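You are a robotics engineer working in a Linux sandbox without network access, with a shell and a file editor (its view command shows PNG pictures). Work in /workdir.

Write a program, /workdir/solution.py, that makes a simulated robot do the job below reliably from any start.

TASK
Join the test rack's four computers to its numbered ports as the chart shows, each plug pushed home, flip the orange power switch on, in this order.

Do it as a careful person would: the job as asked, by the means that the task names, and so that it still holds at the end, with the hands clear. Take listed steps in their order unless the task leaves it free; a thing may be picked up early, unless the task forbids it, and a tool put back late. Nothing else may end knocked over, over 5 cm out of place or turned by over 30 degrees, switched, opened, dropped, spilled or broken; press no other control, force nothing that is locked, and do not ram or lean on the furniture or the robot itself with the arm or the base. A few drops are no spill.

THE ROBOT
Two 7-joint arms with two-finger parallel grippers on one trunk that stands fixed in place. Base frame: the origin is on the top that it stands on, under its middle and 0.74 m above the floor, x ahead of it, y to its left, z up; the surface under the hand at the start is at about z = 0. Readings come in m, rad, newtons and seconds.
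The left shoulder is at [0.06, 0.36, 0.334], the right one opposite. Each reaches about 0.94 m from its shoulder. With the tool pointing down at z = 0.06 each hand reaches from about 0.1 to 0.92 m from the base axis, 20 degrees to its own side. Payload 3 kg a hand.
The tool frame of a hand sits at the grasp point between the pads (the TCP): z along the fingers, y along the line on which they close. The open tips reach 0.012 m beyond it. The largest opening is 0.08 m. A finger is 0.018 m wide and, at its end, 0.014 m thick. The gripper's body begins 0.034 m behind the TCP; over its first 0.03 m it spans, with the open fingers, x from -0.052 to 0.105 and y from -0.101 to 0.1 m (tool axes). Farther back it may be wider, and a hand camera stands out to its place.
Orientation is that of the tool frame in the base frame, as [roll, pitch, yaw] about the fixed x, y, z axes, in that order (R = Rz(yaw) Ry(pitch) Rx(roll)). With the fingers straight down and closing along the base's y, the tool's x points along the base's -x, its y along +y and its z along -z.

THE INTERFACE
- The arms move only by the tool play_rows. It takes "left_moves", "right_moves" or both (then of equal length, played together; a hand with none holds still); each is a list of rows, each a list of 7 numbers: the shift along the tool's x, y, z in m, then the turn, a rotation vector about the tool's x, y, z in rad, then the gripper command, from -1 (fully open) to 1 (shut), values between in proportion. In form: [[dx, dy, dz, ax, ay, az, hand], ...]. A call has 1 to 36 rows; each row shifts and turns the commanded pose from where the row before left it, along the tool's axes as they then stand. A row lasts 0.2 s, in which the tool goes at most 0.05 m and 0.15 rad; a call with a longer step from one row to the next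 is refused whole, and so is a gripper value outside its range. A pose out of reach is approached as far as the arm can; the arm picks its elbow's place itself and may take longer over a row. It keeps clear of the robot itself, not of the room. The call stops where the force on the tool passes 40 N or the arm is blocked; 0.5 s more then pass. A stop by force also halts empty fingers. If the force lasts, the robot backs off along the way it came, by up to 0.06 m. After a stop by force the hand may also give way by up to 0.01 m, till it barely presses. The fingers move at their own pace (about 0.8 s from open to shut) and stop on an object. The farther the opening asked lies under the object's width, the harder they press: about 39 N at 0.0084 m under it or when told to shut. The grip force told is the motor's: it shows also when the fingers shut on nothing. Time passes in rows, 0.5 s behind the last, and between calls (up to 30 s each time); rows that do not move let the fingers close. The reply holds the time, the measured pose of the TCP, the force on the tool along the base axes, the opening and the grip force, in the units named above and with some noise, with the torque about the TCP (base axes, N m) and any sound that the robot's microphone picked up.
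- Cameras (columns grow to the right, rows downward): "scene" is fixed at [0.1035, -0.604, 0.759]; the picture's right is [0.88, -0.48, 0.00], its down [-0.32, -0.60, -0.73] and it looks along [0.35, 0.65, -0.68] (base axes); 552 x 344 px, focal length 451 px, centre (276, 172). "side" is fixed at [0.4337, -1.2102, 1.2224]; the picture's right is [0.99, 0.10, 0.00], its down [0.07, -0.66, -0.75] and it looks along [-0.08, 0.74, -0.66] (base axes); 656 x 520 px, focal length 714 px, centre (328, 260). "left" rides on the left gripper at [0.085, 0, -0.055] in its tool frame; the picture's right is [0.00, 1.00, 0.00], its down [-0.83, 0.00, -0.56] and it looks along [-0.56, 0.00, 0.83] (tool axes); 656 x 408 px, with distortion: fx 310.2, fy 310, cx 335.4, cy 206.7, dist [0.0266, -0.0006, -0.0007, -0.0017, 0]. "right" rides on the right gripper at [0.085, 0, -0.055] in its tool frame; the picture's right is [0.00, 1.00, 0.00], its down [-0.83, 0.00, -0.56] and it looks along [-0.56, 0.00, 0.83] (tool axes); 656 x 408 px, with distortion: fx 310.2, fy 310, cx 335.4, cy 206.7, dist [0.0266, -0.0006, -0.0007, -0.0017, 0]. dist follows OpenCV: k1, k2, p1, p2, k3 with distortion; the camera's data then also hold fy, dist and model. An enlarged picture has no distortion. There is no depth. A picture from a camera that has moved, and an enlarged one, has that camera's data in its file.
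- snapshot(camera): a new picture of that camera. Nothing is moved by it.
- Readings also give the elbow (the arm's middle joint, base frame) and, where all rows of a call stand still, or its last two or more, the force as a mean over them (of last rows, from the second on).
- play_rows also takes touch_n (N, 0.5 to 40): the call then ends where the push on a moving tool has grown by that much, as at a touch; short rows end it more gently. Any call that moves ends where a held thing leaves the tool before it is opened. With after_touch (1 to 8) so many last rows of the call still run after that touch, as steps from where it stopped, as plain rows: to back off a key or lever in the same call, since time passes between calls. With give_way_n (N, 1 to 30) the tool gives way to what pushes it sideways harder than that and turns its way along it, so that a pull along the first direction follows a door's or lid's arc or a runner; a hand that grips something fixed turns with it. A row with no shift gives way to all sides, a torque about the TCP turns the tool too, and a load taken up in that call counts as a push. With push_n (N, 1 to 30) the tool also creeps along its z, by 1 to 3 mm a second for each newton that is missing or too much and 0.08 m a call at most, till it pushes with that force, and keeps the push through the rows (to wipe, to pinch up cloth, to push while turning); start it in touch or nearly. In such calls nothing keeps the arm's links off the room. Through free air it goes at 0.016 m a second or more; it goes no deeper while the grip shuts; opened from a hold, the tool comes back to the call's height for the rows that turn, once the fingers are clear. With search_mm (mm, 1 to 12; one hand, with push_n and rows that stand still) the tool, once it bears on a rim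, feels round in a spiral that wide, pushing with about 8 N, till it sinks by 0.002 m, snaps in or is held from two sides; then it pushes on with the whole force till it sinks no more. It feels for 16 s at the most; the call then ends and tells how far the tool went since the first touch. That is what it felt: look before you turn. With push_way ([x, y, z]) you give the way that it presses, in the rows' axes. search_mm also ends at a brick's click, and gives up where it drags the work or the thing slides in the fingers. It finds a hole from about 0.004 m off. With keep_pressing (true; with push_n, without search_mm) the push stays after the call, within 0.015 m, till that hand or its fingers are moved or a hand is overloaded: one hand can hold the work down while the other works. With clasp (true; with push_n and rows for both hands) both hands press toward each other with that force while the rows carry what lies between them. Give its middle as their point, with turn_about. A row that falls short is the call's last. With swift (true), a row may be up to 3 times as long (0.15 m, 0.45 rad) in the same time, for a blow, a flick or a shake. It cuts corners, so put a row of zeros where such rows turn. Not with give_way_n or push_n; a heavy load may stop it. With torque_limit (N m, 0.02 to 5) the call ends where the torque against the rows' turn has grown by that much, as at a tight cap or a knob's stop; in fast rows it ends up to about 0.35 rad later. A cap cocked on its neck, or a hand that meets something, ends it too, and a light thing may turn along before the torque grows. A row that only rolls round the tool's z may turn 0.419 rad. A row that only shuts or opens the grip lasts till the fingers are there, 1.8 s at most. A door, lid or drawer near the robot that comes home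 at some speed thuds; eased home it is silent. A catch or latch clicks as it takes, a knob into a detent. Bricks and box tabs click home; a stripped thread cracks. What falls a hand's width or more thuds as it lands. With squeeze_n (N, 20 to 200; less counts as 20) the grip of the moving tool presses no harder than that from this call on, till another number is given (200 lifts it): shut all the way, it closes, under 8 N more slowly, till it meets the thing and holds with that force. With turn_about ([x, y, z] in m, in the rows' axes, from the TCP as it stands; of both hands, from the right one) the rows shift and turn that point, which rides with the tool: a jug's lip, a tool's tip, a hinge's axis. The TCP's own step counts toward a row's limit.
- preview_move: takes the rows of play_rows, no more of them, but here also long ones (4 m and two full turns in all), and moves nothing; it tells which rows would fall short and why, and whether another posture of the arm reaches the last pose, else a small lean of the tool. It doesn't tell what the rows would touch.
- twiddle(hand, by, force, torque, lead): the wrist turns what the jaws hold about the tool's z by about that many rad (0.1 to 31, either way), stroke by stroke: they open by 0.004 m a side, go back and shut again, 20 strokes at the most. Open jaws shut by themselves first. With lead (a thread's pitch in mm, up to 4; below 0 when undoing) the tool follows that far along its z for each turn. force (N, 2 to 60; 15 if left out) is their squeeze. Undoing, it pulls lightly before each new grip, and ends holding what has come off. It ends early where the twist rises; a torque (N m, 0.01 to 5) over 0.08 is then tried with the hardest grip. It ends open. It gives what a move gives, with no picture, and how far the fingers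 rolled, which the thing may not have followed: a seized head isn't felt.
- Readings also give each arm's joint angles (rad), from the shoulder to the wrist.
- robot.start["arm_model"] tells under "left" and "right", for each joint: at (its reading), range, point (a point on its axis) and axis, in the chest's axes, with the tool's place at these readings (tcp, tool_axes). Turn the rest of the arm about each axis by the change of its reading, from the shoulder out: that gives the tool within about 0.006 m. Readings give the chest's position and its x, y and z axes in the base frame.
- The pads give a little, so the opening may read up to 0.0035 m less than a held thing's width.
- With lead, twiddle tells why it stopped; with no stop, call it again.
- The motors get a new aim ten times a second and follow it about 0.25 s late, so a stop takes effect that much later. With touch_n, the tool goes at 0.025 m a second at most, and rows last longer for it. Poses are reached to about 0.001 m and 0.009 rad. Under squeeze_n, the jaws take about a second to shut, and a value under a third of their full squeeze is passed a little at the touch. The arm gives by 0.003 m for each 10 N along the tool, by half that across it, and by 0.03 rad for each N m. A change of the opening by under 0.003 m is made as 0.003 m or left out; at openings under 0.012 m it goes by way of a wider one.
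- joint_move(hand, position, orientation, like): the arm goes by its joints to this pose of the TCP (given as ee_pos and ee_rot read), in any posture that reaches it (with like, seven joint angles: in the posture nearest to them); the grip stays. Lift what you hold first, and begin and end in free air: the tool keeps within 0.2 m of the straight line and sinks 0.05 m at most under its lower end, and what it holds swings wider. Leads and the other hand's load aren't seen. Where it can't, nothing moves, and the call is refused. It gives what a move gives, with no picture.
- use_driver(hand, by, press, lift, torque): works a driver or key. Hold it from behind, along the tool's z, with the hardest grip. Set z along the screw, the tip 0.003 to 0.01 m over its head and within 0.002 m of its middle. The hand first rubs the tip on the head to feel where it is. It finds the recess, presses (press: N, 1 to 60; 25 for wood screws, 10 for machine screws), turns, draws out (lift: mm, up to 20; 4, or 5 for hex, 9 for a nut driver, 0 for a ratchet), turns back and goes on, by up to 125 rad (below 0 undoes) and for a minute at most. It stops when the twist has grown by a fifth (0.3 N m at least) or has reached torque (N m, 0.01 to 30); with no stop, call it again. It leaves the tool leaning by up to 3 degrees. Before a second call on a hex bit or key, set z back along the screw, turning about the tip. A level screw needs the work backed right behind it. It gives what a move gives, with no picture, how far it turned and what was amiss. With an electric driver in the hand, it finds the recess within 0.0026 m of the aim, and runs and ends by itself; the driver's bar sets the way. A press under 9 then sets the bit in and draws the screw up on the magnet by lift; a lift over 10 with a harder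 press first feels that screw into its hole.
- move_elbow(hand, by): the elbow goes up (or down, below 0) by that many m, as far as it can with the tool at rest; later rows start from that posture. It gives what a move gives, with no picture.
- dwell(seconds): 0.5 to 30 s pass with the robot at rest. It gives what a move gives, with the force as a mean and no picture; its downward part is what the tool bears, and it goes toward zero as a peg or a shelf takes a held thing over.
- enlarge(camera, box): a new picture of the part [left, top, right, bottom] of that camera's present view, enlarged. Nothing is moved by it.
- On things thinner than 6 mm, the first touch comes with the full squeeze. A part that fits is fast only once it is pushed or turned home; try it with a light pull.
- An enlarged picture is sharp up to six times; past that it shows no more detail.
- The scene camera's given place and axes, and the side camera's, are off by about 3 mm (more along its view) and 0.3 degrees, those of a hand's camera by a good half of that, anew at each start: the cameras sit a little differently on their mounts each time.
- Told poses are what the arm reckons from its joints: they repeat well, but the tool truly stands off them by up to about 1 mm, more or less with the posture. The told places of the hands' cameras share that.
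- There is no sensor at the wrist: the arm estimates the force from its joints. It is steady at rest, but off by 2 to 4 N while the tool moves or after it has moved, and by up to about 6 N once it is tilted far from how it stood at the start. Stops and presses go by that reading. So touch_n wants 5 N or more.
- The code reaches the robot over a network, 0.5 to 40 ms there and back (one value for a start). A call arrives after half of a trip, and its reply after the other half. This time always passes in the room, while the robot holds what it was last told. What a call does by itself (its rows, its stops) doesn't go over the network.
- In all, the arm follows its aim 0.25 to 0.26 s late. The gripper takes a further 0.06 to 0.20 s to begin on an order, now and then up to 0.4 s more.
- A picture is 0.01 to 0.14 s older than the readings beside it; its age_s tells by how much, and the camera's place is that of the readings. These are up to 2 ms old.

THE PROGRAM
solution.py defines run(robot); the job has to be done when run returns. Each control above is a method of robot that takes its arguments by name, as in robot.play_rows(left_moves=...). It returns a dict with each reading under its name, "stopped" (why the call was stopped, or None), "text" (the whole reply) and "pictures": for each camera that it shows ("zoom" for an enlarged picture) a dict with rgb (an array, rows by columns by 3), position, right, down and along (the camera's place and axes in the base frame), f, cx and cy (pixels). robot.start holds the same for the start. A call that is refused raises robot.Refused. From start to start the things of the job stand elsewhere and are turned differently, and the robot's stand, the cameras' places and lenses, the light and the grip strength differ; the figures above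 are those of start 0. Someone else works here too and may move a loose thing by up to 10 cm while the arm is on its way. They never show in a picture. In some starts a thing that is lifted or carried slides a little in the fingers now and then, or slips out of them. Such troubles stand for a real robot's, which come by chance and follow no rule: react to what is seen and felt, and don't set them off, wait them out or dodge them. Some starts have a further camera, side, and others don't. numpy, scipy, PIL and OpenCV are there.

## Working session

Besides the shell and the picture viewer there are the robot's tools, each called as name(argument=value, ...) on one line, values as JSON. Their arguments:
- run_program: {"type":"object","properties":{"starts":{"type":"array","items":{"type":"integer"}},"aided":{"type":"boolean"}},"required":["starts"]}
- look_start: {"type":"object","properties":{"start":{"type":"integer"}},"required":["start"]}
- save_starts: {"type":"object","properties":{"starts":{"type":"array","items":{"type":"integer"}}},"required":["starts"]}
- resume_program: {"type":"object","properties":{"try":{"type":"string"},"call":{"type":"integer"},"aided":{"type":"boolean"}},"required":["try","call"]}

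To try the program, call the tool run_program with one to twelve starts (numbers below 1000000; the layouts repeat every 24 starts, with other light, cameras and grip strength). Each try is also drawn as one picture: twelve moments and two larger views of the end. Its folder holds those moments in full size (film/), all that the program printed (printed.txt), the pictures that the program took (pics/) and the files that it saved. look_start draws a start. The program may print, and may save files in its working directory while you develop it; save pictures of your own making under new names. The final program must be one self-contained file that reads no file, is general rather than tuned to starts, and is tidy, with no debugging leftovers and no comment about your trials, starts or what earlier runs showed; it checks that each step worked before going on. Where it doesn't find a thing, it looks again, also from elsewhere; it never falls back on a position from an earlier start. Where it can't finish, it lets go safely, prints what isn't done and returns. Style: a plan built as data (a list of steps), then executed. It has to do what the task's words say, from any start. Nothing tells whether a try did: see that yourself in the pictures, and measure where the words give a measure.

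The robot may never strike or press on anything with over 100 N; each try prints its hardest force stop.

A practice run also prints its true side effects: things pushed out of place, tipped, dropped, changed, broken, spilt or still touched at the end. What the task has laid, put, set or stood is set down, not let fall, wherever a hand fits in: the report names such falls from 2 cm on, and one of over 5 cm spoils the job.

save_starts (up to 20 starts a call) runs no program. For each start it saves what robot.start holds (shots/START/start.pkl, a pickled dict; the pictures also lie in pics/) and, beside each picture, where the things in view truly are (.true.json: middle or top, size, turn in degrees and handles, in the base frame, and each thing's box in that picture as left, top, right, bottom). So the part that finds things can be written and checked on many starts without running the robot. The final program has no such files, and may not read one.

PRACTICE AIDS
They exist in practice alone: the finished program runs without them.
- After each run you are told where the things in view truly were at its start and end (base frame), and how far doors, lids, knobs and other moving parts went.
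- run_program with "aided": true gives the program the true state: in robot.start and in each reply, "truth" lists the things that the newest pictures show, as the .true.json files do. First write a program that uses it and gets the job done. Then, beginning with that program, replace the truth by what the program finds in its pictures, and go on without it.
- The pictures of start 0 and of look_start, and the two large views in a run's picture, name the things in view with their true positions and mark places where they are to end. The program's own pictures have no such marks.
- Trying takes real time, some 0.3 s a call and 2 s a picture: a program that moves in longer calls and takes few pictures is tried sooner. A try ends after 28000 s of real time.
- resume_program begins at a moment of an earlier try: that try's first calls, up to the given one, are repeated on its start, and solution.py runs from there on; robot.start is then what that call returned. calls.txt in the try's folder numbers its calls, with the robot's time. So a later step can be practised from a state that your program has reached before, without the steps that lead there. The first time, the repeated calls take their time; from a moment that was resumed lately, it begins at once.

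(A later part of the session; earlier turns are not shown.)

```bash
cd /workdir && cat src/g_job.py
```

```text
class Job:
    """What is known of the bench, and the steps that work on it."""

    def __init__(self, robot):
        readings = dict(robot.start)
        self.arms = [Arm(robot, readings, side) for side in ("right", "left")]
        self.arm, self.rack, self.sight = self.arms[0], None, None
        self.wiring, self.seated = {}, {}
        self.set_down_at, self.roll_sense = None, {}
        self.failures = 0

    @property
    def room(self):
        if self.rack is None:
            return Room(Rack(np.array([0.38, 0.0, 0.0]), 0.0), known=False)
        return Room(self.rack, self.seated)

    def use(self, arm):
        if arm is not self.arm:
            self.park()
            self.arm = arm

    def park(self, arm=None):
        arm = arm or self.arm
        arm.travel(np.array([0.45, 0.36 * arm.linkage.sign, 0.5]), tool_axes(0), self.room)

    def get_ready(self):
        """Draw both hands back from whatever stands ahead."""
        for arm in self.arms:
            arm.line(np.r_[0.44, arm.place[1:]], step=0.04)
        self.park(self.arms[1])

    # Looking

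    def locate_rack(self):
        """Search for the rack, then measure it from both sides and from the middle."""
        arm, self.rack = self.arm, None
        for sideways in (0.05, 0.15, -0.05, 0.25):
            arm.travel(np.array([0.29, sideways, 0.17]), tool_axes(0, 0.25), self.room)
            view = arm.look()
            self.rack = find_rack(view)
            if self.rack:
                break
        else:
            raise Trouble("the rack's jacks are not to be seen")
        shots = [((arm.place, arm.axes), self.rack.spot_jacks(view))]
        for depth, sideways, height in ((-0.1, 0.14, 0.125), (-0.1, -0.14, 0.125), (-0.14, 0, 0.2)):
            self.face_rack(depth, sideways, height)
            shots.append(((arm.place, arm.axes), self.rack.spot_jacks(arm.look())))
        self.rack = fit_rack(self.rack, arm.camera, shots)

    def face_rack(self, depth, sideways, height):
        self.arm.set_opening(0.08)
        self.arm.travel(self.rack.point(depth, sideways, height), tool_axes(self.rack.heading, 0.25), self.room)

    def read_wiring(self):
        """Read the rack's labels and find them at the ends of the chart's lines; list short links first."""
        arm, rack, labels = self.arm, self.rack, []
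        self.face_rack(-0.125, 0, 0.17 + 0.01 * self.failures)
        for jacks in (COMPUTER_JACKS[:2], PORT_JACKS, COMPUTER_JACKS[2:]):
            view = arm.look_closer(rack.point(0, JACK_SIDEWAYS[list(jacks)].mean(), 0.058), 240)
            labels += [rack_label(view, rack, jack) for jack in jacks]
        sideways, height = ((-0.04, 0.45), (-0.12, 0.47), (0.04, 0.47), (-0.04, 0.5))[self.failures % 4]
        arm.travel(rack.point(-0.055, sideways, height), tool_axes(rack.heading, 0.35), self.room)
        wiring = read_chart(arm.look(), rack, labels)
        self.wiring = dict(sorted(wiring.items(), key=lambda lead: np.ptp(JACK_SIDEWAYS[list(lead[1])])))

    def loose_plugs(self, colours):
        """Look down on the table, from several places if need be, till the loose plugs of those colours show."""
        wanted = sum(2 - list(self.seated.values()).count(colour) for colour in colours)
        best = (-1, None, [])
        self.let_go()
        for depth, sideways in np.roll([(-0.1, 0), (-0.13, -0.1), (-0.13, 0.1), (-0.06, 0)], -self.failures, 0):
            self.arm.travel(self.rack.point(depth, sideways, 0.27), tool_axes(self.rack.heading, -0.42), self.room)
            self.arm.set_opening(0.08)
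            sight = Sight(self.arm.look())
            plugs = sight.plugs(self.rack, self.seated)
            best = max(best, (sum(plug.colour in colours for plug in plugs), sight, plugs), key=lambda item: item[0])
            if best[0] >= wanted:
                break
        _, self.sight, plugs = best
        return sorted(plugs, key=lambda plug: -self.rack.local(plug.place)[0])

    # Moving loose plugs

    def make_room(self):
        """Draw away the plugs that lie so near the rack that the hand cannot take them."""
        for _ in range(20):
            plugs = self.loose_plugs(self.wiring)
            near = [plug for plug in plugs if near_rack(plug, self.room)]
            if not near:
                return
            if not self.tidy(plugs, dict.fromkeys(near, 1.0)):
                raise Trouble(f"the fingers cannot get at a {near[0].colour} plug")

    def tidy(self, plugs, burdens, needed=None, keep_clear=NOWHERE):
        """Make one move toward a better order; burdens tell what it costs to leave a plug. Tells whether it did."""
        options = [[Move(burdens.get(plug, 0), plug, plug), *self.moves(plug, plugs, keep_clear)] for plug in plugs]
        for _ in range(12):
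            move = next_move(options, needed)
            if move is None:
                break
            if self.push(move.stroke) if move.stroke else self.carry(move.plug, move.result, plugs):
                return True
            for other in options[plugs.index(move.plug)][1:]:
                other.cost += (np.linalg.norm(other.result.place - move.result.place) < 0.025
                               and bool(other.stroke) == bool(move.stroke))
        return False

    def moves(self, plug, plugs, keep_clear):
        """The ways to move a plug; places on cables, at those points or where a lead will hang cost more."""
        penalty, leads = least_penalty(plug, plugs, self.room), list(self.wiring.values())
        moves = [*(carries(plug, self.rack, penalty) if penalty < np.inf else ()),
                 *(pushes(plug, plugs, self.room) if penalty > 0.45 else ())]
        loops = np.vstack([NOWHERE, *map(self.rack.loop_area, leads[:leads.index(self.wiring[plug.colour])])])
        cables = plug.cables[np.min([other.distance(plug.cables, 0.12) for other in plugs], 0) > 0.006]
        for move in moves:
            move.cost += (0.3 * move.result.touches(keep_clear) + 0.02 * move.result.touches(loops)
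                          + min(0.08, 0.005 * np.sum(move.result.distance(cables) < 0.014)))
        return [move for move in moves if all(np.linalg.norm(move.result.place - self.rack.jack(jack)) < LEAD_SPAN
                                              for jack in self.wiring[plug.colour] if jack in self.seated)]

    def easiest(self, first, last, penalty, arms=None, limit=np.inf):
        """(cost, arm, postures) of the easiest way from one pose to another; none over the limit is sought."""
        ways = []
        for arm in arms or self.arms:
            extra = penalty + 2 * (arm.side == "left") + 0.5 * (arm is not self.arm)
            cost, postures = arm.linkage.chain(first, last, limit - extra)
            ways.append((cost + extra, arm, postures))
        return min(ways, key=lambda way: way[0])

    def push(self, stroke):
        """Make a stroke with the hand either way round; tells whether an arm can."""
        ways = []
        for spin in (0, np.pi):
            first, last = [(place, axes @ turn(spin * UP)) for place, axes in (stroke.first, stroke.last)]
            if min(self.room.clearance(*pose, 0) for pose in (first, last)) > 0.001:
                ways.append((*self.easiest(first, last, spin / 4), replace(stroke, first=first, last=last)))
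        cost, arm, postures, stroke = min(ways, key=lambda way: way[0], default=[np.inf] * 4)
        if cost < HARDEST_WAY:
            self.use(arm)
            self.draw_back(stroke, postures[0])
        return cost < HARDEST_WAY

    def draw_back(self, stroke, posture):
        arm, (first, axes), (last, last_axes) = self.arm, stroke.first, stroke.last
        back = (last - first) * [1, 1, 0] / np.linalg.norm((last - first)[:2])
        arm.set_opening(0)
        arm.travel(raised(first + 0.02 * back), axes, self.room, like=posture)
        if not (arm.lower(first + 0.014 * UP) and arm.lower(first)):
            if not stroke.on_top or arm.place[2] > first[2] + 0.012:
                raise Trouble("something is in the fingers' way")
            arm.line(arm.aim - 0.002 * UP)
            last, last_axes = arm.aim + 0.024 * back, axes
        arm.line(last, last_axes, step=0.005, touch_n=15)
        arm.line(arm.aim - 0.004 * back + 0.004 * UP)
        arm.line(raised(arm.aim))

    def carry(self, plug, goal, plugs):
        """Carry a plug low over the table; tells whether an arm can."""
        way = self.best_way(plug, plugs, lambda grasp: grasp.pose(goal), limit=HARDEST_WAY)
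        if way:
            self.take(plug, *way, lift=0.02)
            place, axes = self.set_down_at = way[2].pose(goal)
            self.arm.line(place + 0.02 * UP, axes, step=0.005, touch_n=15)
            self.set_down(np.r_[self.arm.aim[:2], place[2]])
        return bool(way)

    def best_way(self, plug, plugs, goal, arms=None, limit=np.inf):
        """The easiest way to take a plug to the pose that goal gives for a grasp: (arm, postures, grasp) or None."""
        best, tried = None, set()
        for penalty, grasp in possible_grasps(plug, plugs, self.room):
            kind, last = (grasp.skew, grasp.tilt, grasp.roll, grasp.camera_ahead), goal(grasp)
            if penalty + 0.8 < limit and kind not in tried and last is not None:
                tried.add(kind)
                cost, arm, postures = self.easiest(grasp.pose(plug), last, penalty, arms, limit - 0.3)
                if cost < limit:
                    best, limit = (arm, postures, grasp), cost
        return best

    def take(self, plug, arm, postures, grasp, lift=0.058):
        """Look at a plug from close above, grip it by its sides and lift it."""
        self.use(arm)
        place, axes = grasp.pose(plug)
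        arm.set_opening(grasp.opening)
        arm.travel(raised(place), axes, self.room, like=postures[0])
        plugs = Sight(arm.look()).plugs(self.rack, self.seated)
        seen = next((other for other in plugs if other.colour == plug.colour
                     and np.linalg.norm(other.place - plug.place) < 0.008
                     and abs(wrapped(other.heading - plug.heading)) < 0.3), None)
        if seen is None or min(grasp.margins(seen, [other for other in plugs if other.score > 0.85], self.room)) < 0:
            raise Trouble(f"the {plug.colour} plug does not lie as it was seen")
        place, axes = grasp.pose(seen)
        if not (arm.lower(place + 0.03 * UP, axes) and arm.lower(place)):
            raise Trouble(f"something is in the fingers' way at the {plug.colour} plug")
        self.set_down_at = arm.place, axes
        arm.set_opening(0)
        arm.line(place + lift * UP, step=0.012)
        if not 0.006 < arm.opening < 0.019:
            raise Trouble(f"the {plug.colour} plug is not held well")

    def set_down(self, place):
        arm = self.arm
        arm.lower(place)
        self.set_down_at = None
        arm.set_opening(arm.opening + 0.008)
        arm.line(arm.aim + 0.014 * UP)
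        arm.set_opening(0.036)

    def let_go(self):
        """Set a held plug down on its place, and lift the hand."""
        arm = self.arm
        if self.set_down_at is not None and arm.opening > 0.002:
            place, axes = self.set_down_at
            arm.line(raised(arm.aim), step=0.01)
            try:
                arm.travel(raised(place), axes, self.room, slack=0.015)
            except Trouble:
                depth, sideways, _ = self.rack.local(arm.aim)
                place = self.rack.point(min(depth, WORK_DEPTHS[1]), sideways, place[2])
                arm.line(raised(place))
            self.set_down(place)
        self.set_down_at = None
        if arm.place[2] < CARRY_HEIGHT - 0.003:
            arm.line(raised(arm.aim), step=0.01)

    # Plugging in

    def hand_at(self, jack, grasp, depth, height):
        return self.rack.point(depth, JACK_SIDEWAYS[jack], height), grasp.axes(self.rack.heading)

    def end_for(self, colour, jack, plugs):
        """The loose plug that can go to a jack without crossing its lead's other end."""
        own = [plug for plug in plugs if plug.colour == colour]
        if not own:
            raise Trouble(f"no loose {colour} plug is to be seen")
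        return own[-1] if (own[0].beside(own[-1]) > 0) == (jack == min(self.wiring[colour])) else own[0]

    def way_to(self, jack, plug, plugs, limit=np.inf):
        return self.best_way(plug, plugs, lambda grasp: (
            self.hand_at(jack, grasp, -0.015, 0.058) if grasp.serves_to_plug_in else None), limit=limit)

    def choose_plug(self, colour, jack):
        """The plug for a jack, all loose plugs and the way to bring it there; moves what hinders that."""
        closes = colour in self.seated.values() and not self.failures
        loop = self.rack.loop_area(self.wiring[colour]) if closes else NOWHERE
        for count in range(8):
            plugs = self.loose_plugs([colour])
            plug = self.end_for(colour, jack, plugs)
            way = self.way_to(jack, plug, plugs)
            burdens = {other: near_rack(other, self.room) or 0.25 * (other is not plug and other.touches(loop))
                       for other in plugs if count < 3}
            cramped = not way or least_penalty(plug, plugs, self.room, True) > 2 + count
            if self.failures > 1 and count == 0 or not way:
                burdens[plug] = 0.5 + near_rack(plug, self.room)
            elif cramped:
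                burdens[plug] = 0.04 * min(10, least_penalty(plug, [], self.room, True))
            if (cramped or any(burdens.values())) and self.tidy(plugs, burdens, plug if cramped else None, loop):
                continue
            if not way:
                break
            return plug, plugs, way
        raise Trouble(f"the hand cannot take a {colour} plug")

    def plug_in_early(self, colour, jack):
        """Plug in an end that lies ready, unless that disturbs other leads or bars the way to a plug."""
        plugs = self.loose_plugs(self.wiring)
        own, plug = [plug for plug in plugs if plug.colour == colour], self.end_for(colour, jack, plugs)
        room, lane = Room(self.rack, [*self.seated, jack]), self.rack.jack(jack) - 0.05 * self.rack.inward
        barred = any(other.distance(lane) < 0.03 or not any(move.cost < 0.25 for move in pushes(other, [], room))
                     for other in plugs if other is not plug and near_rack(other, room))
        if len(own) == 2 and self.sight.lies_on_top(*own) and not barred and not self.failures:
            way = self.way_to(jack, plug, plugs, limit=4.5)
            if way:
                self.bring(jack, plug, plugs, way)

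    def plug_in(self, colour, jack):
        for _ in range(7):
            if jack not in self.seated:
                self.bring(jack, *self.choose_plug(colour, jack))
        if jack not in self.seated:
            raise Trouble(f"the {colour} plug does not come to lie with its contacts up")

    def bring(self, jack, plug, plugs, way):
        """Take a plug to its jack and insert it; one whose contacts are not on top is turned over instead."""
        arm, postures, grasp = way
        self.take(plug, *way)
        on_edge = arm.opening < FLAT_WIDTHS[0]
        held = None if on_edge else self.present(plug.colour, jack, grasp, postures[1])
        if held:
            self.insert(plug.colour, jack, *held)
            return
        spot = open_spot(plug, plugs, self.rack)
        self.set_down_at = self.set_down_at[0] + (spot - plug.place) * [1, 1, 0], self.set_down_at[1]
        plugs = self.loose_plugs([plug.colour])
        plug = min(plugs, key=lambda other: (other.colour != plug.colour, np.linalg.norm(other.place - spot)))
        if on_edge or plug.colour not in self.roll_sense:
            self.roll_sense[plug.colour] = self.contacts_side(plug)
        self.turn_over(plug, plugs, spot, self.roll_sense[plug.colour])

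    def present(self, colour, jack, grasp, posture):
        """Hold the plug before its jack and see how it sits: its middle and axes, or None if it is rolled."""
        arm, axes, above_plug = self.arm, self.rack.axes, self.set_down_at[0][2] - PLUG_HEIGHT / 2
        arm.travel(*self.hand_at(jack, grasp, -STAND_OFF, CARRY_HEIGHT), self.room, slack=0.015, like=posture)
        arm.line(*self.hand_at(jack, grasp, -STAND_OFF, JACK_HEIGHT + above_plug))
        arm.rest()
        middle = arm.place + (0.008 * np.sin(grasp.tilt) - grasp.ahead) * self.rack.inward - above_plug * UP
        view = arm.look_closer(middle, 300)
        held = held_plug(view, colour, middle, axes)
        if held is None and arm.opening > FLAT_WIDTHS[1]:
            return None
        if held is None and Sight(view).likeness(colour, middle[None], axes[None])[0] > 0.85:
            return (middle, axes) if shows_gold(view, middle, axes) else None
        if held is None or abs(held[0][2] - middle[2]) > 0.008:
            raise Trouble(f"the {colour} plug does not sit in the fingers as it should")
        return held

    def turn_over(self, plug, plugs, spot, sense):
        """Roll a plug a quarter turn, which twists its cable, and let it down as far rolled as the hand can."""
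        heading = self.rack.heading
        way = self.best_way(plug, plugs, lambda grasp: (
            (raised(spot), grasp.axes(heading)) if grasp.ahead < 0.005 else None), [self.arms[sense > 0]])
        if not way:
            raise Trouble(f"the {plug.colour} plug cannot be turned over")
        arm, postures, grasp = way
        self.take(plug, *way)
        arm.travel(raised(spot), grasp.axes(heading), self.room, slack=0.015, like=postures[1])
        for roll, gap in ((0.5, 0.05), (1.0, 0.035), (1.55, 0.03), (1.0, 0.03), (0.62, 0.025)):
            arm.line(*rolled_pose(spot, heading, grasp, sense * roll, gap))
        arm.line(arm.aim - 0.015 * UP, step=0.005, touch_n=8)
        self.set_down_at = None
        arm.set_opening(0.04)
        arm.line(arm.aim - 0.02 * arm.aim_axes[:, 2] + 0.03 * UP)
        arm.line(arm.aim + 0.02 * UP, grasp.axes(heading))

    def contacts_side(self, plug):
        """Look at one flank of a plug's nose: 1 if its contacts face left, else -1."""
        arm, poses = self.arm, []
        for side, heading in product((1, -1), (plug.heading, plug.heading + np.pi)):
            pose = plug.points(CONTACTS[0], 0.13 * side) + 0.055 * level(heading) + 0.12 * UP, tool_axes(heading, -0.42)
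            poses.append((min((cost for cost, _ in arm.linkage.postures(*pose)), default=np.inf), side, pose))
        _, side, pose = min(poses, key=lambda item: item[0])
        arm.travel(*pose, self.room)
        view = arm.look_closer(plug.place, 180)
        return side if shows_gold(view, Sight(view).fit(plug).place - 0.003 * UP, turn(plug.heading * UP)) else -side

    def insert(self, colour, jack, middle, plug_axes):
        """Line the held plug up with the jack and push it home; one that does not latch is drawn out again."""
        arm, rack = self.arm, self.rack
        nose = arm.axes.T @ (middle + NOSE_TIP * plug_axes[:, 0] - arm.place)
        error = turn_between(plug_axes, rack.axes)
        for share in np.linspace(1, 0, 11):
            axes = turn(share * error) @ arm.axes
            place = rack.jack(jack) - axes @ nose
            if ((1 - share) * np.linalg.norm(error) < 0.06
                    and Room(rack).clearance(place + SEATED_DEPTH * rack.inward, axes, PLUG_WIDTH) > 0):
                break
        else:
            raise Trouble(f"the {colour} plug sits badly in the fingers")
        arm.line(place - 0.02 * rack.inward, axes, step=0.01)
        arm.line(place - 0.005 * rack.inward, step=0.008)
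        arm.latched = False
        arm.line(place + 0.004 * rack.inward, step=0.002, touch_n=7)
        if self.push_home(nose):
            self.seated[jack] = colour
            self.release()
            return
        for _ in range(3):
            if self.depth_of(nose) > -0.01:
                arm.line(arm.aim - (self.depth_of(nose) + 0.02) * rack.inward, step=0.002)
        if self.depth_of(nose) > -0.01:
            self.seated[jack] = colour
            self.release()
        else:
            raise Trouble(f"the {colour} plug did not go home")

    def depth_of(self, nose):
        """How far a point that rides with the tool is behind the rack's face."""
        return self.rack.local(self.arm.place + self.arm.axes @ nose)[0]

    def push_home(self, nose):
        """Push the held plug, harder and rocking if need be; tells whether its latch has snapped in."""
        arm, rack = self.arm, self.rack
        inward = (arm.axes.T @ rack.inward).tolist()
        arm.rest(3, push_n=22, search_mm=4, push_way=inward)
        if not arm.latched:
            arm.rest(3, push_n=30, search_mm=5, push_way=inward)
        for axis, step in ((rack.left, 0.02), (UP, 0.01)):
            if not arm.latched and self.depth_of(nose) > 0.003:
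                spin = step * arm.axes.T @ axis
                arm.play([[0, 0, 0, *(sign * spin).tolist(), arm.grip] for sign in [-1] * 4 + [1] * 8 + [-1] * 4],
                         push_n=24, push_way=inward, turn_about=nose.tolist())
                arm.rest(3, push_n=24, search_mm=1, push_way=inward)
        return arm.latched and self.depth_of(nose) > SEATED_DEPTH / 2

    def release(self):
        """Open round a plug that sits in its jack, and leave it upward."""
        arm, self.set_down_at = self.arm, None
        arm.set_opening(0.018)
        arm.line(arm.aim + 0.022 * UP, step=0.008)
        arm.line(arm.aim - 0.025 * self.rack.inward + 0.005 * UP)

    def gaps(self):
        """For each filled jack, how far its plug is from being home; None where it does not show."""
        arm, rack, gaps = self.arm, self.rack, dict.fromkeys(self.seated)
        for depth, sideways, height in ((-0.11, 0, 0.19), (-0.06, 0.08, 0.2), (-0.06, -0.08, 0.2)):
            self.face_rack(depth, sideways, height)
            for jacks in (COMPUTER_JACKS[:2], PORT_JACKS, COMPUTER_JACKS[2:]):
                doubtful = [jack for jack in jacks if jack in gaps and (gaps[jack] is None or gaps[jack] > HOME_GAP)]
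                if doubtful:
                    middle = rack.point(-0.015, JACK_SIDEWAYS[list(jacks)].mean(), JACK_HEIGHT)
                    sight = Sight(arm.look_closer(middle, 240))
                    seen = {jack: sight.standing_out(self.seated[jack], rack, jack) for jack in doubtful}
                    gaps.update({jack: gap for jack, gap in seen.items() if gap is not None})
            if all(gap is not None and gap <= HOME_GAP for gap in gaps.values()):
                break
        return gaps

    def check_plugs(self):
        """See that every plug is home; push in again or plug in anew those that are not."""
        for colour, jacks in self.wiring.items():
            for jack in jacks:
                self.plug_in(colour, jack)
        for jack, gap in self.gaps().items():
            colour = self.seated[jack]
            if gap is None:
                del self.seated[jack]
                if any(plug.colour == colour and self.rack.local(plug.place)[0] < -0.03
                       for plug in self.loose_plugs([colour])):
                    raise Trouble(f"a {colour} plug has come out")
                self.seated[jack] = colour
            elif gap > HOME_GAP:
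                self.push_again(jack, gap)
                raise Trouble(f"a {colour} plug was not home")

    def push_again(self, jack, gap):
        """Grip a plug that stands out of its jack, and push it home."""
        arm, rack = self.arm, self.rack
        nose = rack.point(SEATED_DEPTH - gap, JACK_SIDEWAYS[jack], JACK_HEIGHT)
        place, axes = nose - 0.026 * rack.inward + 0.0105 * UP, tool_axes(rack.heading, 0.05)
        arm.set_opening(0.019)
        arm.travel(place + 0.03 * UP, axes, self.room)
        arm.line(place, step=0.003, touch_n=7)
        arm.set_opening(0)
        arm.latched = False
        try:
            self.push_home(arm.axes.T @ (nose - arm.place))
        finally:
            self.release()

    # The switch

    def spot_switch(self):
        """Depth and sideways place of the orange knob on the rack's top."""
        rack, size, scale = self.rack, (500, 160), 5e-4
        self.arm.travel(rack.point(-0.04, 0, 0.24), tool_axes(rack.heading, -0.1), self.room)
        self.arm.set_opening(0.08)
        view, middle = self.arm.look(), rack.point(0.04, 0, SWITCH_TOP - 0.005)
        top = view.flatten(view.rgb.astype(np.float32), middle, -rack.left, -rack.inward, size, scale)
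        hue, saturation, _ = cv2.split(cv2.cvtColor(cv2.GaussianBlur(top, (0, 0), 2), cv2.COLOR_RGB2HSV))
        knob = np.argwhere((abs(hue - 26) < 14) & (saturation > 0.5))
        if len(knob) < 200:
            raise Trouble("the orange switch is not to be seen")
        row, column = (np.median(knob, 0) - np.array(size[::-1]) / 2) * scale
        return rack.local(middle - column * rack.left - row * rack.inward)[:2]

    def switch_on(self):
        """Slide the orange switch over with the shut fingers, and see that it has gone over."""
        arm, rack = self.arm, self.rack
        depth, sideways = self.spot_switch()
        if depth < SWITCH_MIDWAY:
            arm.set_opening(0)
            arm.travel(rack.point(depth - 0.026, sideways, 0.135), tool_axes(rack.heading), self.room)
            arm.line(rack.point(depth - 0.024, sideways, RACK_TOP + 0.0155), step=0.008, touch_n=8)
            arm.line(arm.aim + 0.029 * rack.inward, step=0.003, touch_n=12)
            arm.line(arm.aim - 0.006 * rack.inward + 0.04 * UP)
            if self.spot_switch()[0] < SWITCH_MIDWAY:
                raise Trouble("the switch has not gone over")


@dataclass
class Step:
    name: str
    action: callable
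    arguments: tuple = ()
    can_wait: bool = False


def preparation(job):
    return [Step("get ready", job.get_ready), Step("locate the rack", job.locate_rack),
            Step("read the chart", job.read_wiring)]


def patching(job):
    """All computers' ends first: a lead with a loose end stays out to the side, off the other plugs."""
    ends = [Step(f"plug the {colour} lead into its {end}", job.plug_in, (colour, jacks[number]))
            for number, end in enumerate(("computer", "port")) for colour, jacks in job.wiring.items()]
    early = [replace(step, action=job.plug_in_early) for step in reversed(ends[2:4])]
    first_round = [replace(step, can_wait=True) for step in (*early, Step("make room", job.make_room), *ends)]
    return [*first_round, *ends, Step("check the plugs", job.check_plugs), Step("switch on", job.switch_on)]


def attempt(job, step):
    """Do one step, trying again after trouble; tells whether it was done."""
    for job.failures in range(ATTEMPTS):
        try:
            step.action(*step.arguments)
            return True
        except SETBACKS as trouble:
            print(f"{step.name}: {trouble}")
        try:
            job.let_go()
        except Trouble as trouble:
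            print(f"letting go: {trouble}")
    return False


def execute(job, steps):
    """Do the steps in turn; returns those that are left undone."""
    for number, step in enumerate(steps):
        if not attempt(job, step) and not step.can_wait:
            return steps[number:]
    return []


def run(robot):
    job = Job(robot)
    undone = execute(job, preparation(job)) or execute(job, patching(job))
    undone += execute(job, [Step("move the hand clear", job.park)])
    if undone:
        print("Not done:", "; ".join(step.name for step in undone))
```

```bash
cd /workdir && cat src/f_room.py src/f_tidy.py
```

```text
class Room:
    """Boxes that the hand has to keep off, as (low corner, high corner) in the rack's axes."""

    def __init__(self, rack, seated=(), known=True):
        self.rack = rack
        boxes = [([-0.003, -0.26, -1], [0.2, 0.26, 0.025]), ([0, -0.25, -1], [0.2, 0.25, RACK_TOP]),
                 ([0.012, -0.11, -1], [0.2, 0.11, SWITCH_TOP]), ([0.14, -1, -1], [1, 1, 0.38]),
                 ([-1, -1, -1], [1, -0.33, 0.055]), ([-1, 0.33, -1], [1, 1, 0.055])]
        for jack in seated:
            sideways = JACK_SIDEWAYS[jack]
            boxes += [([-0.036, sideways - 0.007, -1], [0, sideways + 0.007, JACK_HEIGHT + 0.006]),
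                      ([-0.06, sideways - 0.007, -1], [0, sideways + 0.007, JACK_HEIGHT - 0.01])]
        if not known:
            boxes.append(([-1, -1, -1], [1, 1, 0.12]))
        self.low, self.high = np.swapaxes(boxes, 0, 1)

    def clearance(self, place, axes, opening):
        """Least distance from the hand to the boxes, and from its body to what lies on the table."""
        points = self.rack.local(place + np.vstack([HAND_BODY, finger_points(opening)]) @ axes.T)
        boxes = np.maximum(self.low - points[:, None], points[:, None] - self.high).max(2).min()
        return min(boxes, points[:len(HAND_BODY), 2].min() - PLUG_HEIGHT)


@dataclass
class Grasp:
    """How the hand takes a plug: its turn against the plug's heading, its lean, and the fingers' place."""
    skew: float
    tilt: float
    roll: float
    ahead: float
    opening: float
    camera_ahead: bool

    @property
    def serves_to_plug_in(self):
        """The nose stands free of the fingers, and the camera sees its contacts."""
        return self.ahead < 0.005 and (self.camera_ahead or self.tilt - 30 * self.ahead < 0.36)

    def axes(self, heading, roll=0.0):
        return tool_axes(heading, self.tilt, roll) @ turn(np.pi * self.camera_ahead * UP)

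    def pose(self, plug):
        axes = self.axes(plug.heading + self.skew, self.roll)
        tips = (finger_points(self.opening) @ axes.T)[:, 2].min()
        height = max(0.0165, 0.002 - tips)
        return plug.points(self.ahead) * [1, 1, 0] + height * UP - 0.008 * axes[:, 2] * [1, 1, 0], axes

    def margins(self, plug, others, room):
        """How far the fingers stay from other plugs, and the hand from the room."""
        fingers = plug.finger_room(self.ahead, self.opening, self.skew)
        return (min((other.distance(fingers).min() for other in others if other is not plug), default=1.0),
                room.clearance(*self.pose(plug), self.opening))

    def snags(self, plug):
        """How many points of other leads lie where the fingers come down and close."""
        ahead, left, _ = abs((plug.cables - plug.points(self.ahead)) @ turn([0, 0, plug.heading + self.skew])).T
        return np.sum((ahead < FINGER_HALF_WIDTH + 0.001) & (left < self.opening / 2 + 0.008))

    def penalty(self, plug, others, room):
        """Grows for a leaning or turned hand and for fingers near other leads; infinite if it cannot be."""
        gap, clear = self.margins(plug, others, room)
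        if gap < 0.002 or clear < 0.003:
            return np.inf
        return (16 * self.skew ** 2 + 4 * (self.tilt - 0.1) ** 2 + 4 * abs(self.roll) + 0.7 * self.camera_ahead
                + 100 * abs(self.ahead + 0.003) + 100 * max(0, 0.025 - self.opening)
                + 300 * max(0, PLUG_GAP - gap) + 200 * max(0, 0.006 - clear) + min(4, 0.3 * self.snags(plug)))


GRASPS = [Grasp(skew, tilt, roll, ahead, opening + 0.02 * abs(skew), camera_ahead)
          for skew in (0, 0.2, -0.2, 0.4, -0.4) for tilt in (0.05, 0.25, 0.45) for roll in (0, 0.12, -0.12)
          for ahead in (-0.003, -0.007, 0.001, 0.009, 0.02) for opening in (0.025, 0.021)
          for camera_ahead in (False, True) if ahead < 0.005 or (abs(skew) < 0.3 and tilt < 0.3)]


def possible_grasps(plug, plugs, room):
    """(penalty, grasp) of all grasps for which there is room, the best first."""
    near = [other for other in plugs if other is not plug and np.linalg.norm(other.place - plug.place) < 0.07]
    plug = replace(plug, cables=plug.cables[plug.distance(plug.cables) < 0.04])
    rated = [(grasp.penalty(plug, near, room), grasp) for grasp in GRASPS]
    return sorted((item for item in rated if item[0] < np.inf), key=lambda item: item[0])


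def least_penalty(plug, plugs, room, to_plug_in=False):
    return min((penalty for penalty, grasp in possible_grasps(plug, plugs, room)
                if grasp.serves_to_plug_in or not to_plug_in), default=np.inf)


def near_rack(plug, room):
    """Whether the hand is too wide to take the plug where it lies, even with nothing else about."""
    return least_penalty(replace(plug, cables=NOWHERE), [], room) > 0.45


def open_spot(plug, plugs, rack):
    """A place before the middle of the rack, far from other plugs, at which to turn a plug over."""
    def merit(spot):
        gaps = [other.distance(spot, 0.05) for other in plugs if other is not plug]
        return min([0.05, *gaps]) - 0.1 * np.linalg.norm(spot - plug.place)

    spots = [rack.point(depth, sideways, 0) for depth in (-0.125, -0.15) for sideways in np.linspace(-0.1, 0.06, 9)]
    return max((spot for spot in spots if -0.03 < spot[1] < 0.11), key=merit)


def rolled_pose(spot, heading, grasp, roll, gap):
    """Pose of a hand over a spot, rolled so, with its body that far from the table."""
    axes = grasp.axes(heading, roll)
    return np.r_[spot[:2], gap - (HAND_BODY @ axes.T)[:, 2].min()], axes


@dataclass
class Stroke:
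    """The shut fingers are set down behind a plug, or on it where they do not fit, and drawn back."""
    first: tuple
    last: tuple
    on_top: bool
    swept: np.ndarray


@dataclass
class Move:
    """What may be done with a loose plug, at a cost: it stays, is carried, or is pushed by a stroke."""
    cost: float
    plug: Plug
    result: Plug
    stroke: Stroke = None

    @property
    def stays(self):
        return self.result is self.plug


def within_reach(plug, rack):
    depth, sideways, _ = rack.local(plug.place)
    return WORK_DEPTHS[0] < depth < WORK_DEPTHS[1] and abs(sideways) < 0.22 and np.hypot(*plug.place[:2]) > 0.16


def carries(plug, rack, penalty):
    """Short carries. Swings leave the rest of a lead where it is; a pull along the cable drags it."""
    for sideways, ahead in product(0.008 * np.arange(-15, 16), 0.012 * np.arange(-3, 8)):
        swung = plug.swung(sideways)
        result = swung.shifted(ahead * level(swung.heading))
        if within_reach(result, rack) and np.hypot(sideways, ahead) > 0.01:
            yield Move(0.04 + 0.02 * penalty + abs(sideways) + 2.5 * abs(ahead), plug, result)


def edge_pose(point, height, heading, tilt):
    """Pose of the shut hand whose fingers' lowest edge lies over that point."""
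    axes = tool_axes(heading, tilt)
    return np.r_[point[:2], height] - axes @ [FINGER_HALF_WIDTH, 0, FINGER_TIP], axes


def under_tips(edge, heading, plugs, travel=0.0):
    """The plugs that the shut fingers meet, as they stand with their edge there and are drawn back."""
    ahead, left = np.meshgrid(np.arange(2 * FINGER_HALF_WIDTH, -travel - 0.001, -0.003),
                              np.linspace(-1, 1, 7) * FINGER_THICKNESS)
    tips = edge + ahead[..., None] * level(heading) + left[..., None] * level(heading + np.pi / 2)
    return [plug for plug in plugs if plug.distance(tips).min() < 0.002]


def footholds(plug, heading, others, room):
    """(cost, edge, gap, height, tilt) of places for the shut fingers behind a plug, or else behind its cable."""
    frame = turn([0, 0, heading])
    for back, lane in ((0.002, 0), *product([0.002], (0.009, -0.009, 0.016, -0.016)), (0.04, 0), (0.06, 0)):
        middle, height = plug.points(-back) + lane * frame[:, 1], 0.007 if back < 0.03 else 0.001
        outline = (plug.outline(back + 0.01) - middle) @ frame
        behind = outline[abs(outline[:, 1]) < FINGER_THICKNESS + 0.002, 0].max()
        for lack, tilt in product((0, 0.0015, 0.003, 0.005, 0.008, 0.011, 0.014), (0.1, 0.3, 0.5)):
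            gap = 0.004 + 0.005 * tilt - lack
            edge = middle + (behind + gap) * frame[:, 0]
            if ((lack < 0.004 or tilt > 0.2) and room.clearance(*edge_pose(edge, height, heading, tilt), 0) > 0.002
                    and not under_tips(edge, heading, others)):
                cost = abs(lane) + 3 * back + 15 * lack + 0.05 * len(under_tips(edge, heading, others, 0.04))
                yield cost, edge, gap, height, tilt
                break


def pushes(plug, plugs, room):
    """The strokes that bring a plug to a place within the hand's reach."""
    others = [other for other in plugs if other is not plug and np.linalg.norm(other.place - plug.place) < 0.15]
    for heading in (plug.heading, *(room.rack.heading + 0.2 * np.arange(-15, 16))):
        back, across = -level(heading), np.outer([-0.01, 0, 0.01], level(heading + np.pi / 2))
        lengths = [length for length in np.arange(0.018, 0.15, 0.007)
                   if within_reach(plug.pushed(length * back), room.rack)][:9]
        holds = list(footholds(plug, heading, others, room)) if lengths else []
        if not holds:
            continue
        cost, edge, gap, height, tilt = min(holds, key=lambda hold: hold[0])
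        cost += 0.04 + 0.2 * np.cos(heading - plug.heading) ** 2 + 0.02 * wrapped(heading - room.rack.heading) ** 2
        for length in lengths:
            swept = np.vstack([np.vstack([plug.pushed(part * back).points(np.linspace(0.02, -0.06, 5)),
                                          edge + part * back + across]) for part in np.linspace(0.01, length, 7)])
            last = edge_pose(edge + (length + gap) * back, min(height, 0.005), heading, max(0.1, tilt - 7 * length))
            yield Move(cost + length, plug, plug.pushed(length * back),
                       Stroke(edge_pose(edge, height, heading, tilt), last, gap < 0.004, swept))


def seen_from(plugs, groups):
    """How far each point of each group lies ahead of each plug, and how far to its left."""
    places, aheads = np.transpose([(complex(*plug.place[:2]), np.exp(1j * plug.heading)) for plug in plugs])
    local = (np.asarray(groups) @ [1, 1j, 0] - places[:, None, None]) / aheads[:, None, None]
    return local.real, local.imag


def relations(firsts, seconds):
    """For each pair of plugs: how much the second crowds the first, how near to the first the cables cross,
    and how far the second lies to the first one's left."""
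    ahead, left = seen_from(firsts, [plug.points(np.arange(0.0165, -0.14, -0.01)) for plug in seconds])
    crowding = np.maximum(np.minimum(0.022 - abs(ahead + 0.003), 0.042 - abs(left)),
                          np.minimum(0.04 - abs(ahead), 0.024 - abs(left)))
    crossing = ((abs(left) < np.where(abs(ahead) < 0.015, 0.022, 0.008))
                * np.interp(ahead, [-0.14, -0.03, 0.024, 0.03], [0, 0.15, 0.15, 0]))
    return np.array([1250 * np.clip(crowding[..., :4].max(2), 0, 0.015) ** 2, crossing.max(2), left[..., 2]])


def in_the_way(firsts, seconds):
    """For each pair of moves, whether the first one's plug lies and remains on the way of the second one's stroke."""
    pushing = [n for n, move in enumerate(seconds) if move.stroke]
    met = np.zeros((len(firsts) + 1, len(seconds)), bool)
    if pushing:
        ahead, left = seen_from([firsts[0].plug, *(move.result for move in firsts)],
                                [seconds[n].stroke.swept for n in pushing])
        half = np.interp(ahead, [-0.09, -0.02, 0.024, 0.032], [0.004, 0.013, 0.013, 0], left=0)
        met[:, pushing] = np.any(abs(left) < half, axis=2)
    return met[0] & met[1:]


def clashes(firsts, seconds, needed=None):
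    """For each pair of moves of two plugs, what it costs that they hinder each other or change places."""
    first, second = firsts[0].plug, seconds[0].plug
    results = [move.result for move in firsts], [move.result for move in seconds]
    (_, crossed, order), (crowding, crossing, new_order) = [
        relations(*pair) + (relations(*pair[::-1]).T * [1, 1, -1]).transpose(2, 0, 1)
        for pair in (([first], [second]), results)]
    untouched = np.outer([move.stays for move in firsts], [move.stays for move in seconds])
    alongside = np.cos(first.heading - second.heading) > 0
    return (crowding * (~untouched | (needed in (first, second))) + np.maximum(0, crossing - crossed)
            + (0.6 if first.colour == second.colour else 0.2) * alongside * (order * new_order < 0)
            + 0.3 * (in_the_way(firsts, seconds) | in_the_way(seconds, firsts).T))


def next_move(options, needed):
    """Choose for each plug the move that fits best with the others; returns the one to make first, or None."""
    chosen, totals = np.zeros((1, 0), int), np.zeros(1)
    for own in options:
        costs = totals[:, None] + [move.cost for move in own]
        for other, column in zip(options, chosen.T):
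            used, where = np.unique(column, return_inverse=True)
            costs += clashes([other[n] for n in used], own, needed)[where]
        rows, columns = np.unravel_index(np.argsort(costs, axis=None)[:1500], costs.shape)
        chosen, totals = np.c_[chosen[rows], columns], costs[rows, columns]

    def turn_of(move):
        hindered = sum(clashes([move], own[:1]).item() for own in options if own[0].plug is not move.plug)
        return 3 * hindered + move.plug.place[0]

    return min((own[n] for own, n in zip(options, chosen[0]) if n), key=turn_of, default=None)
```

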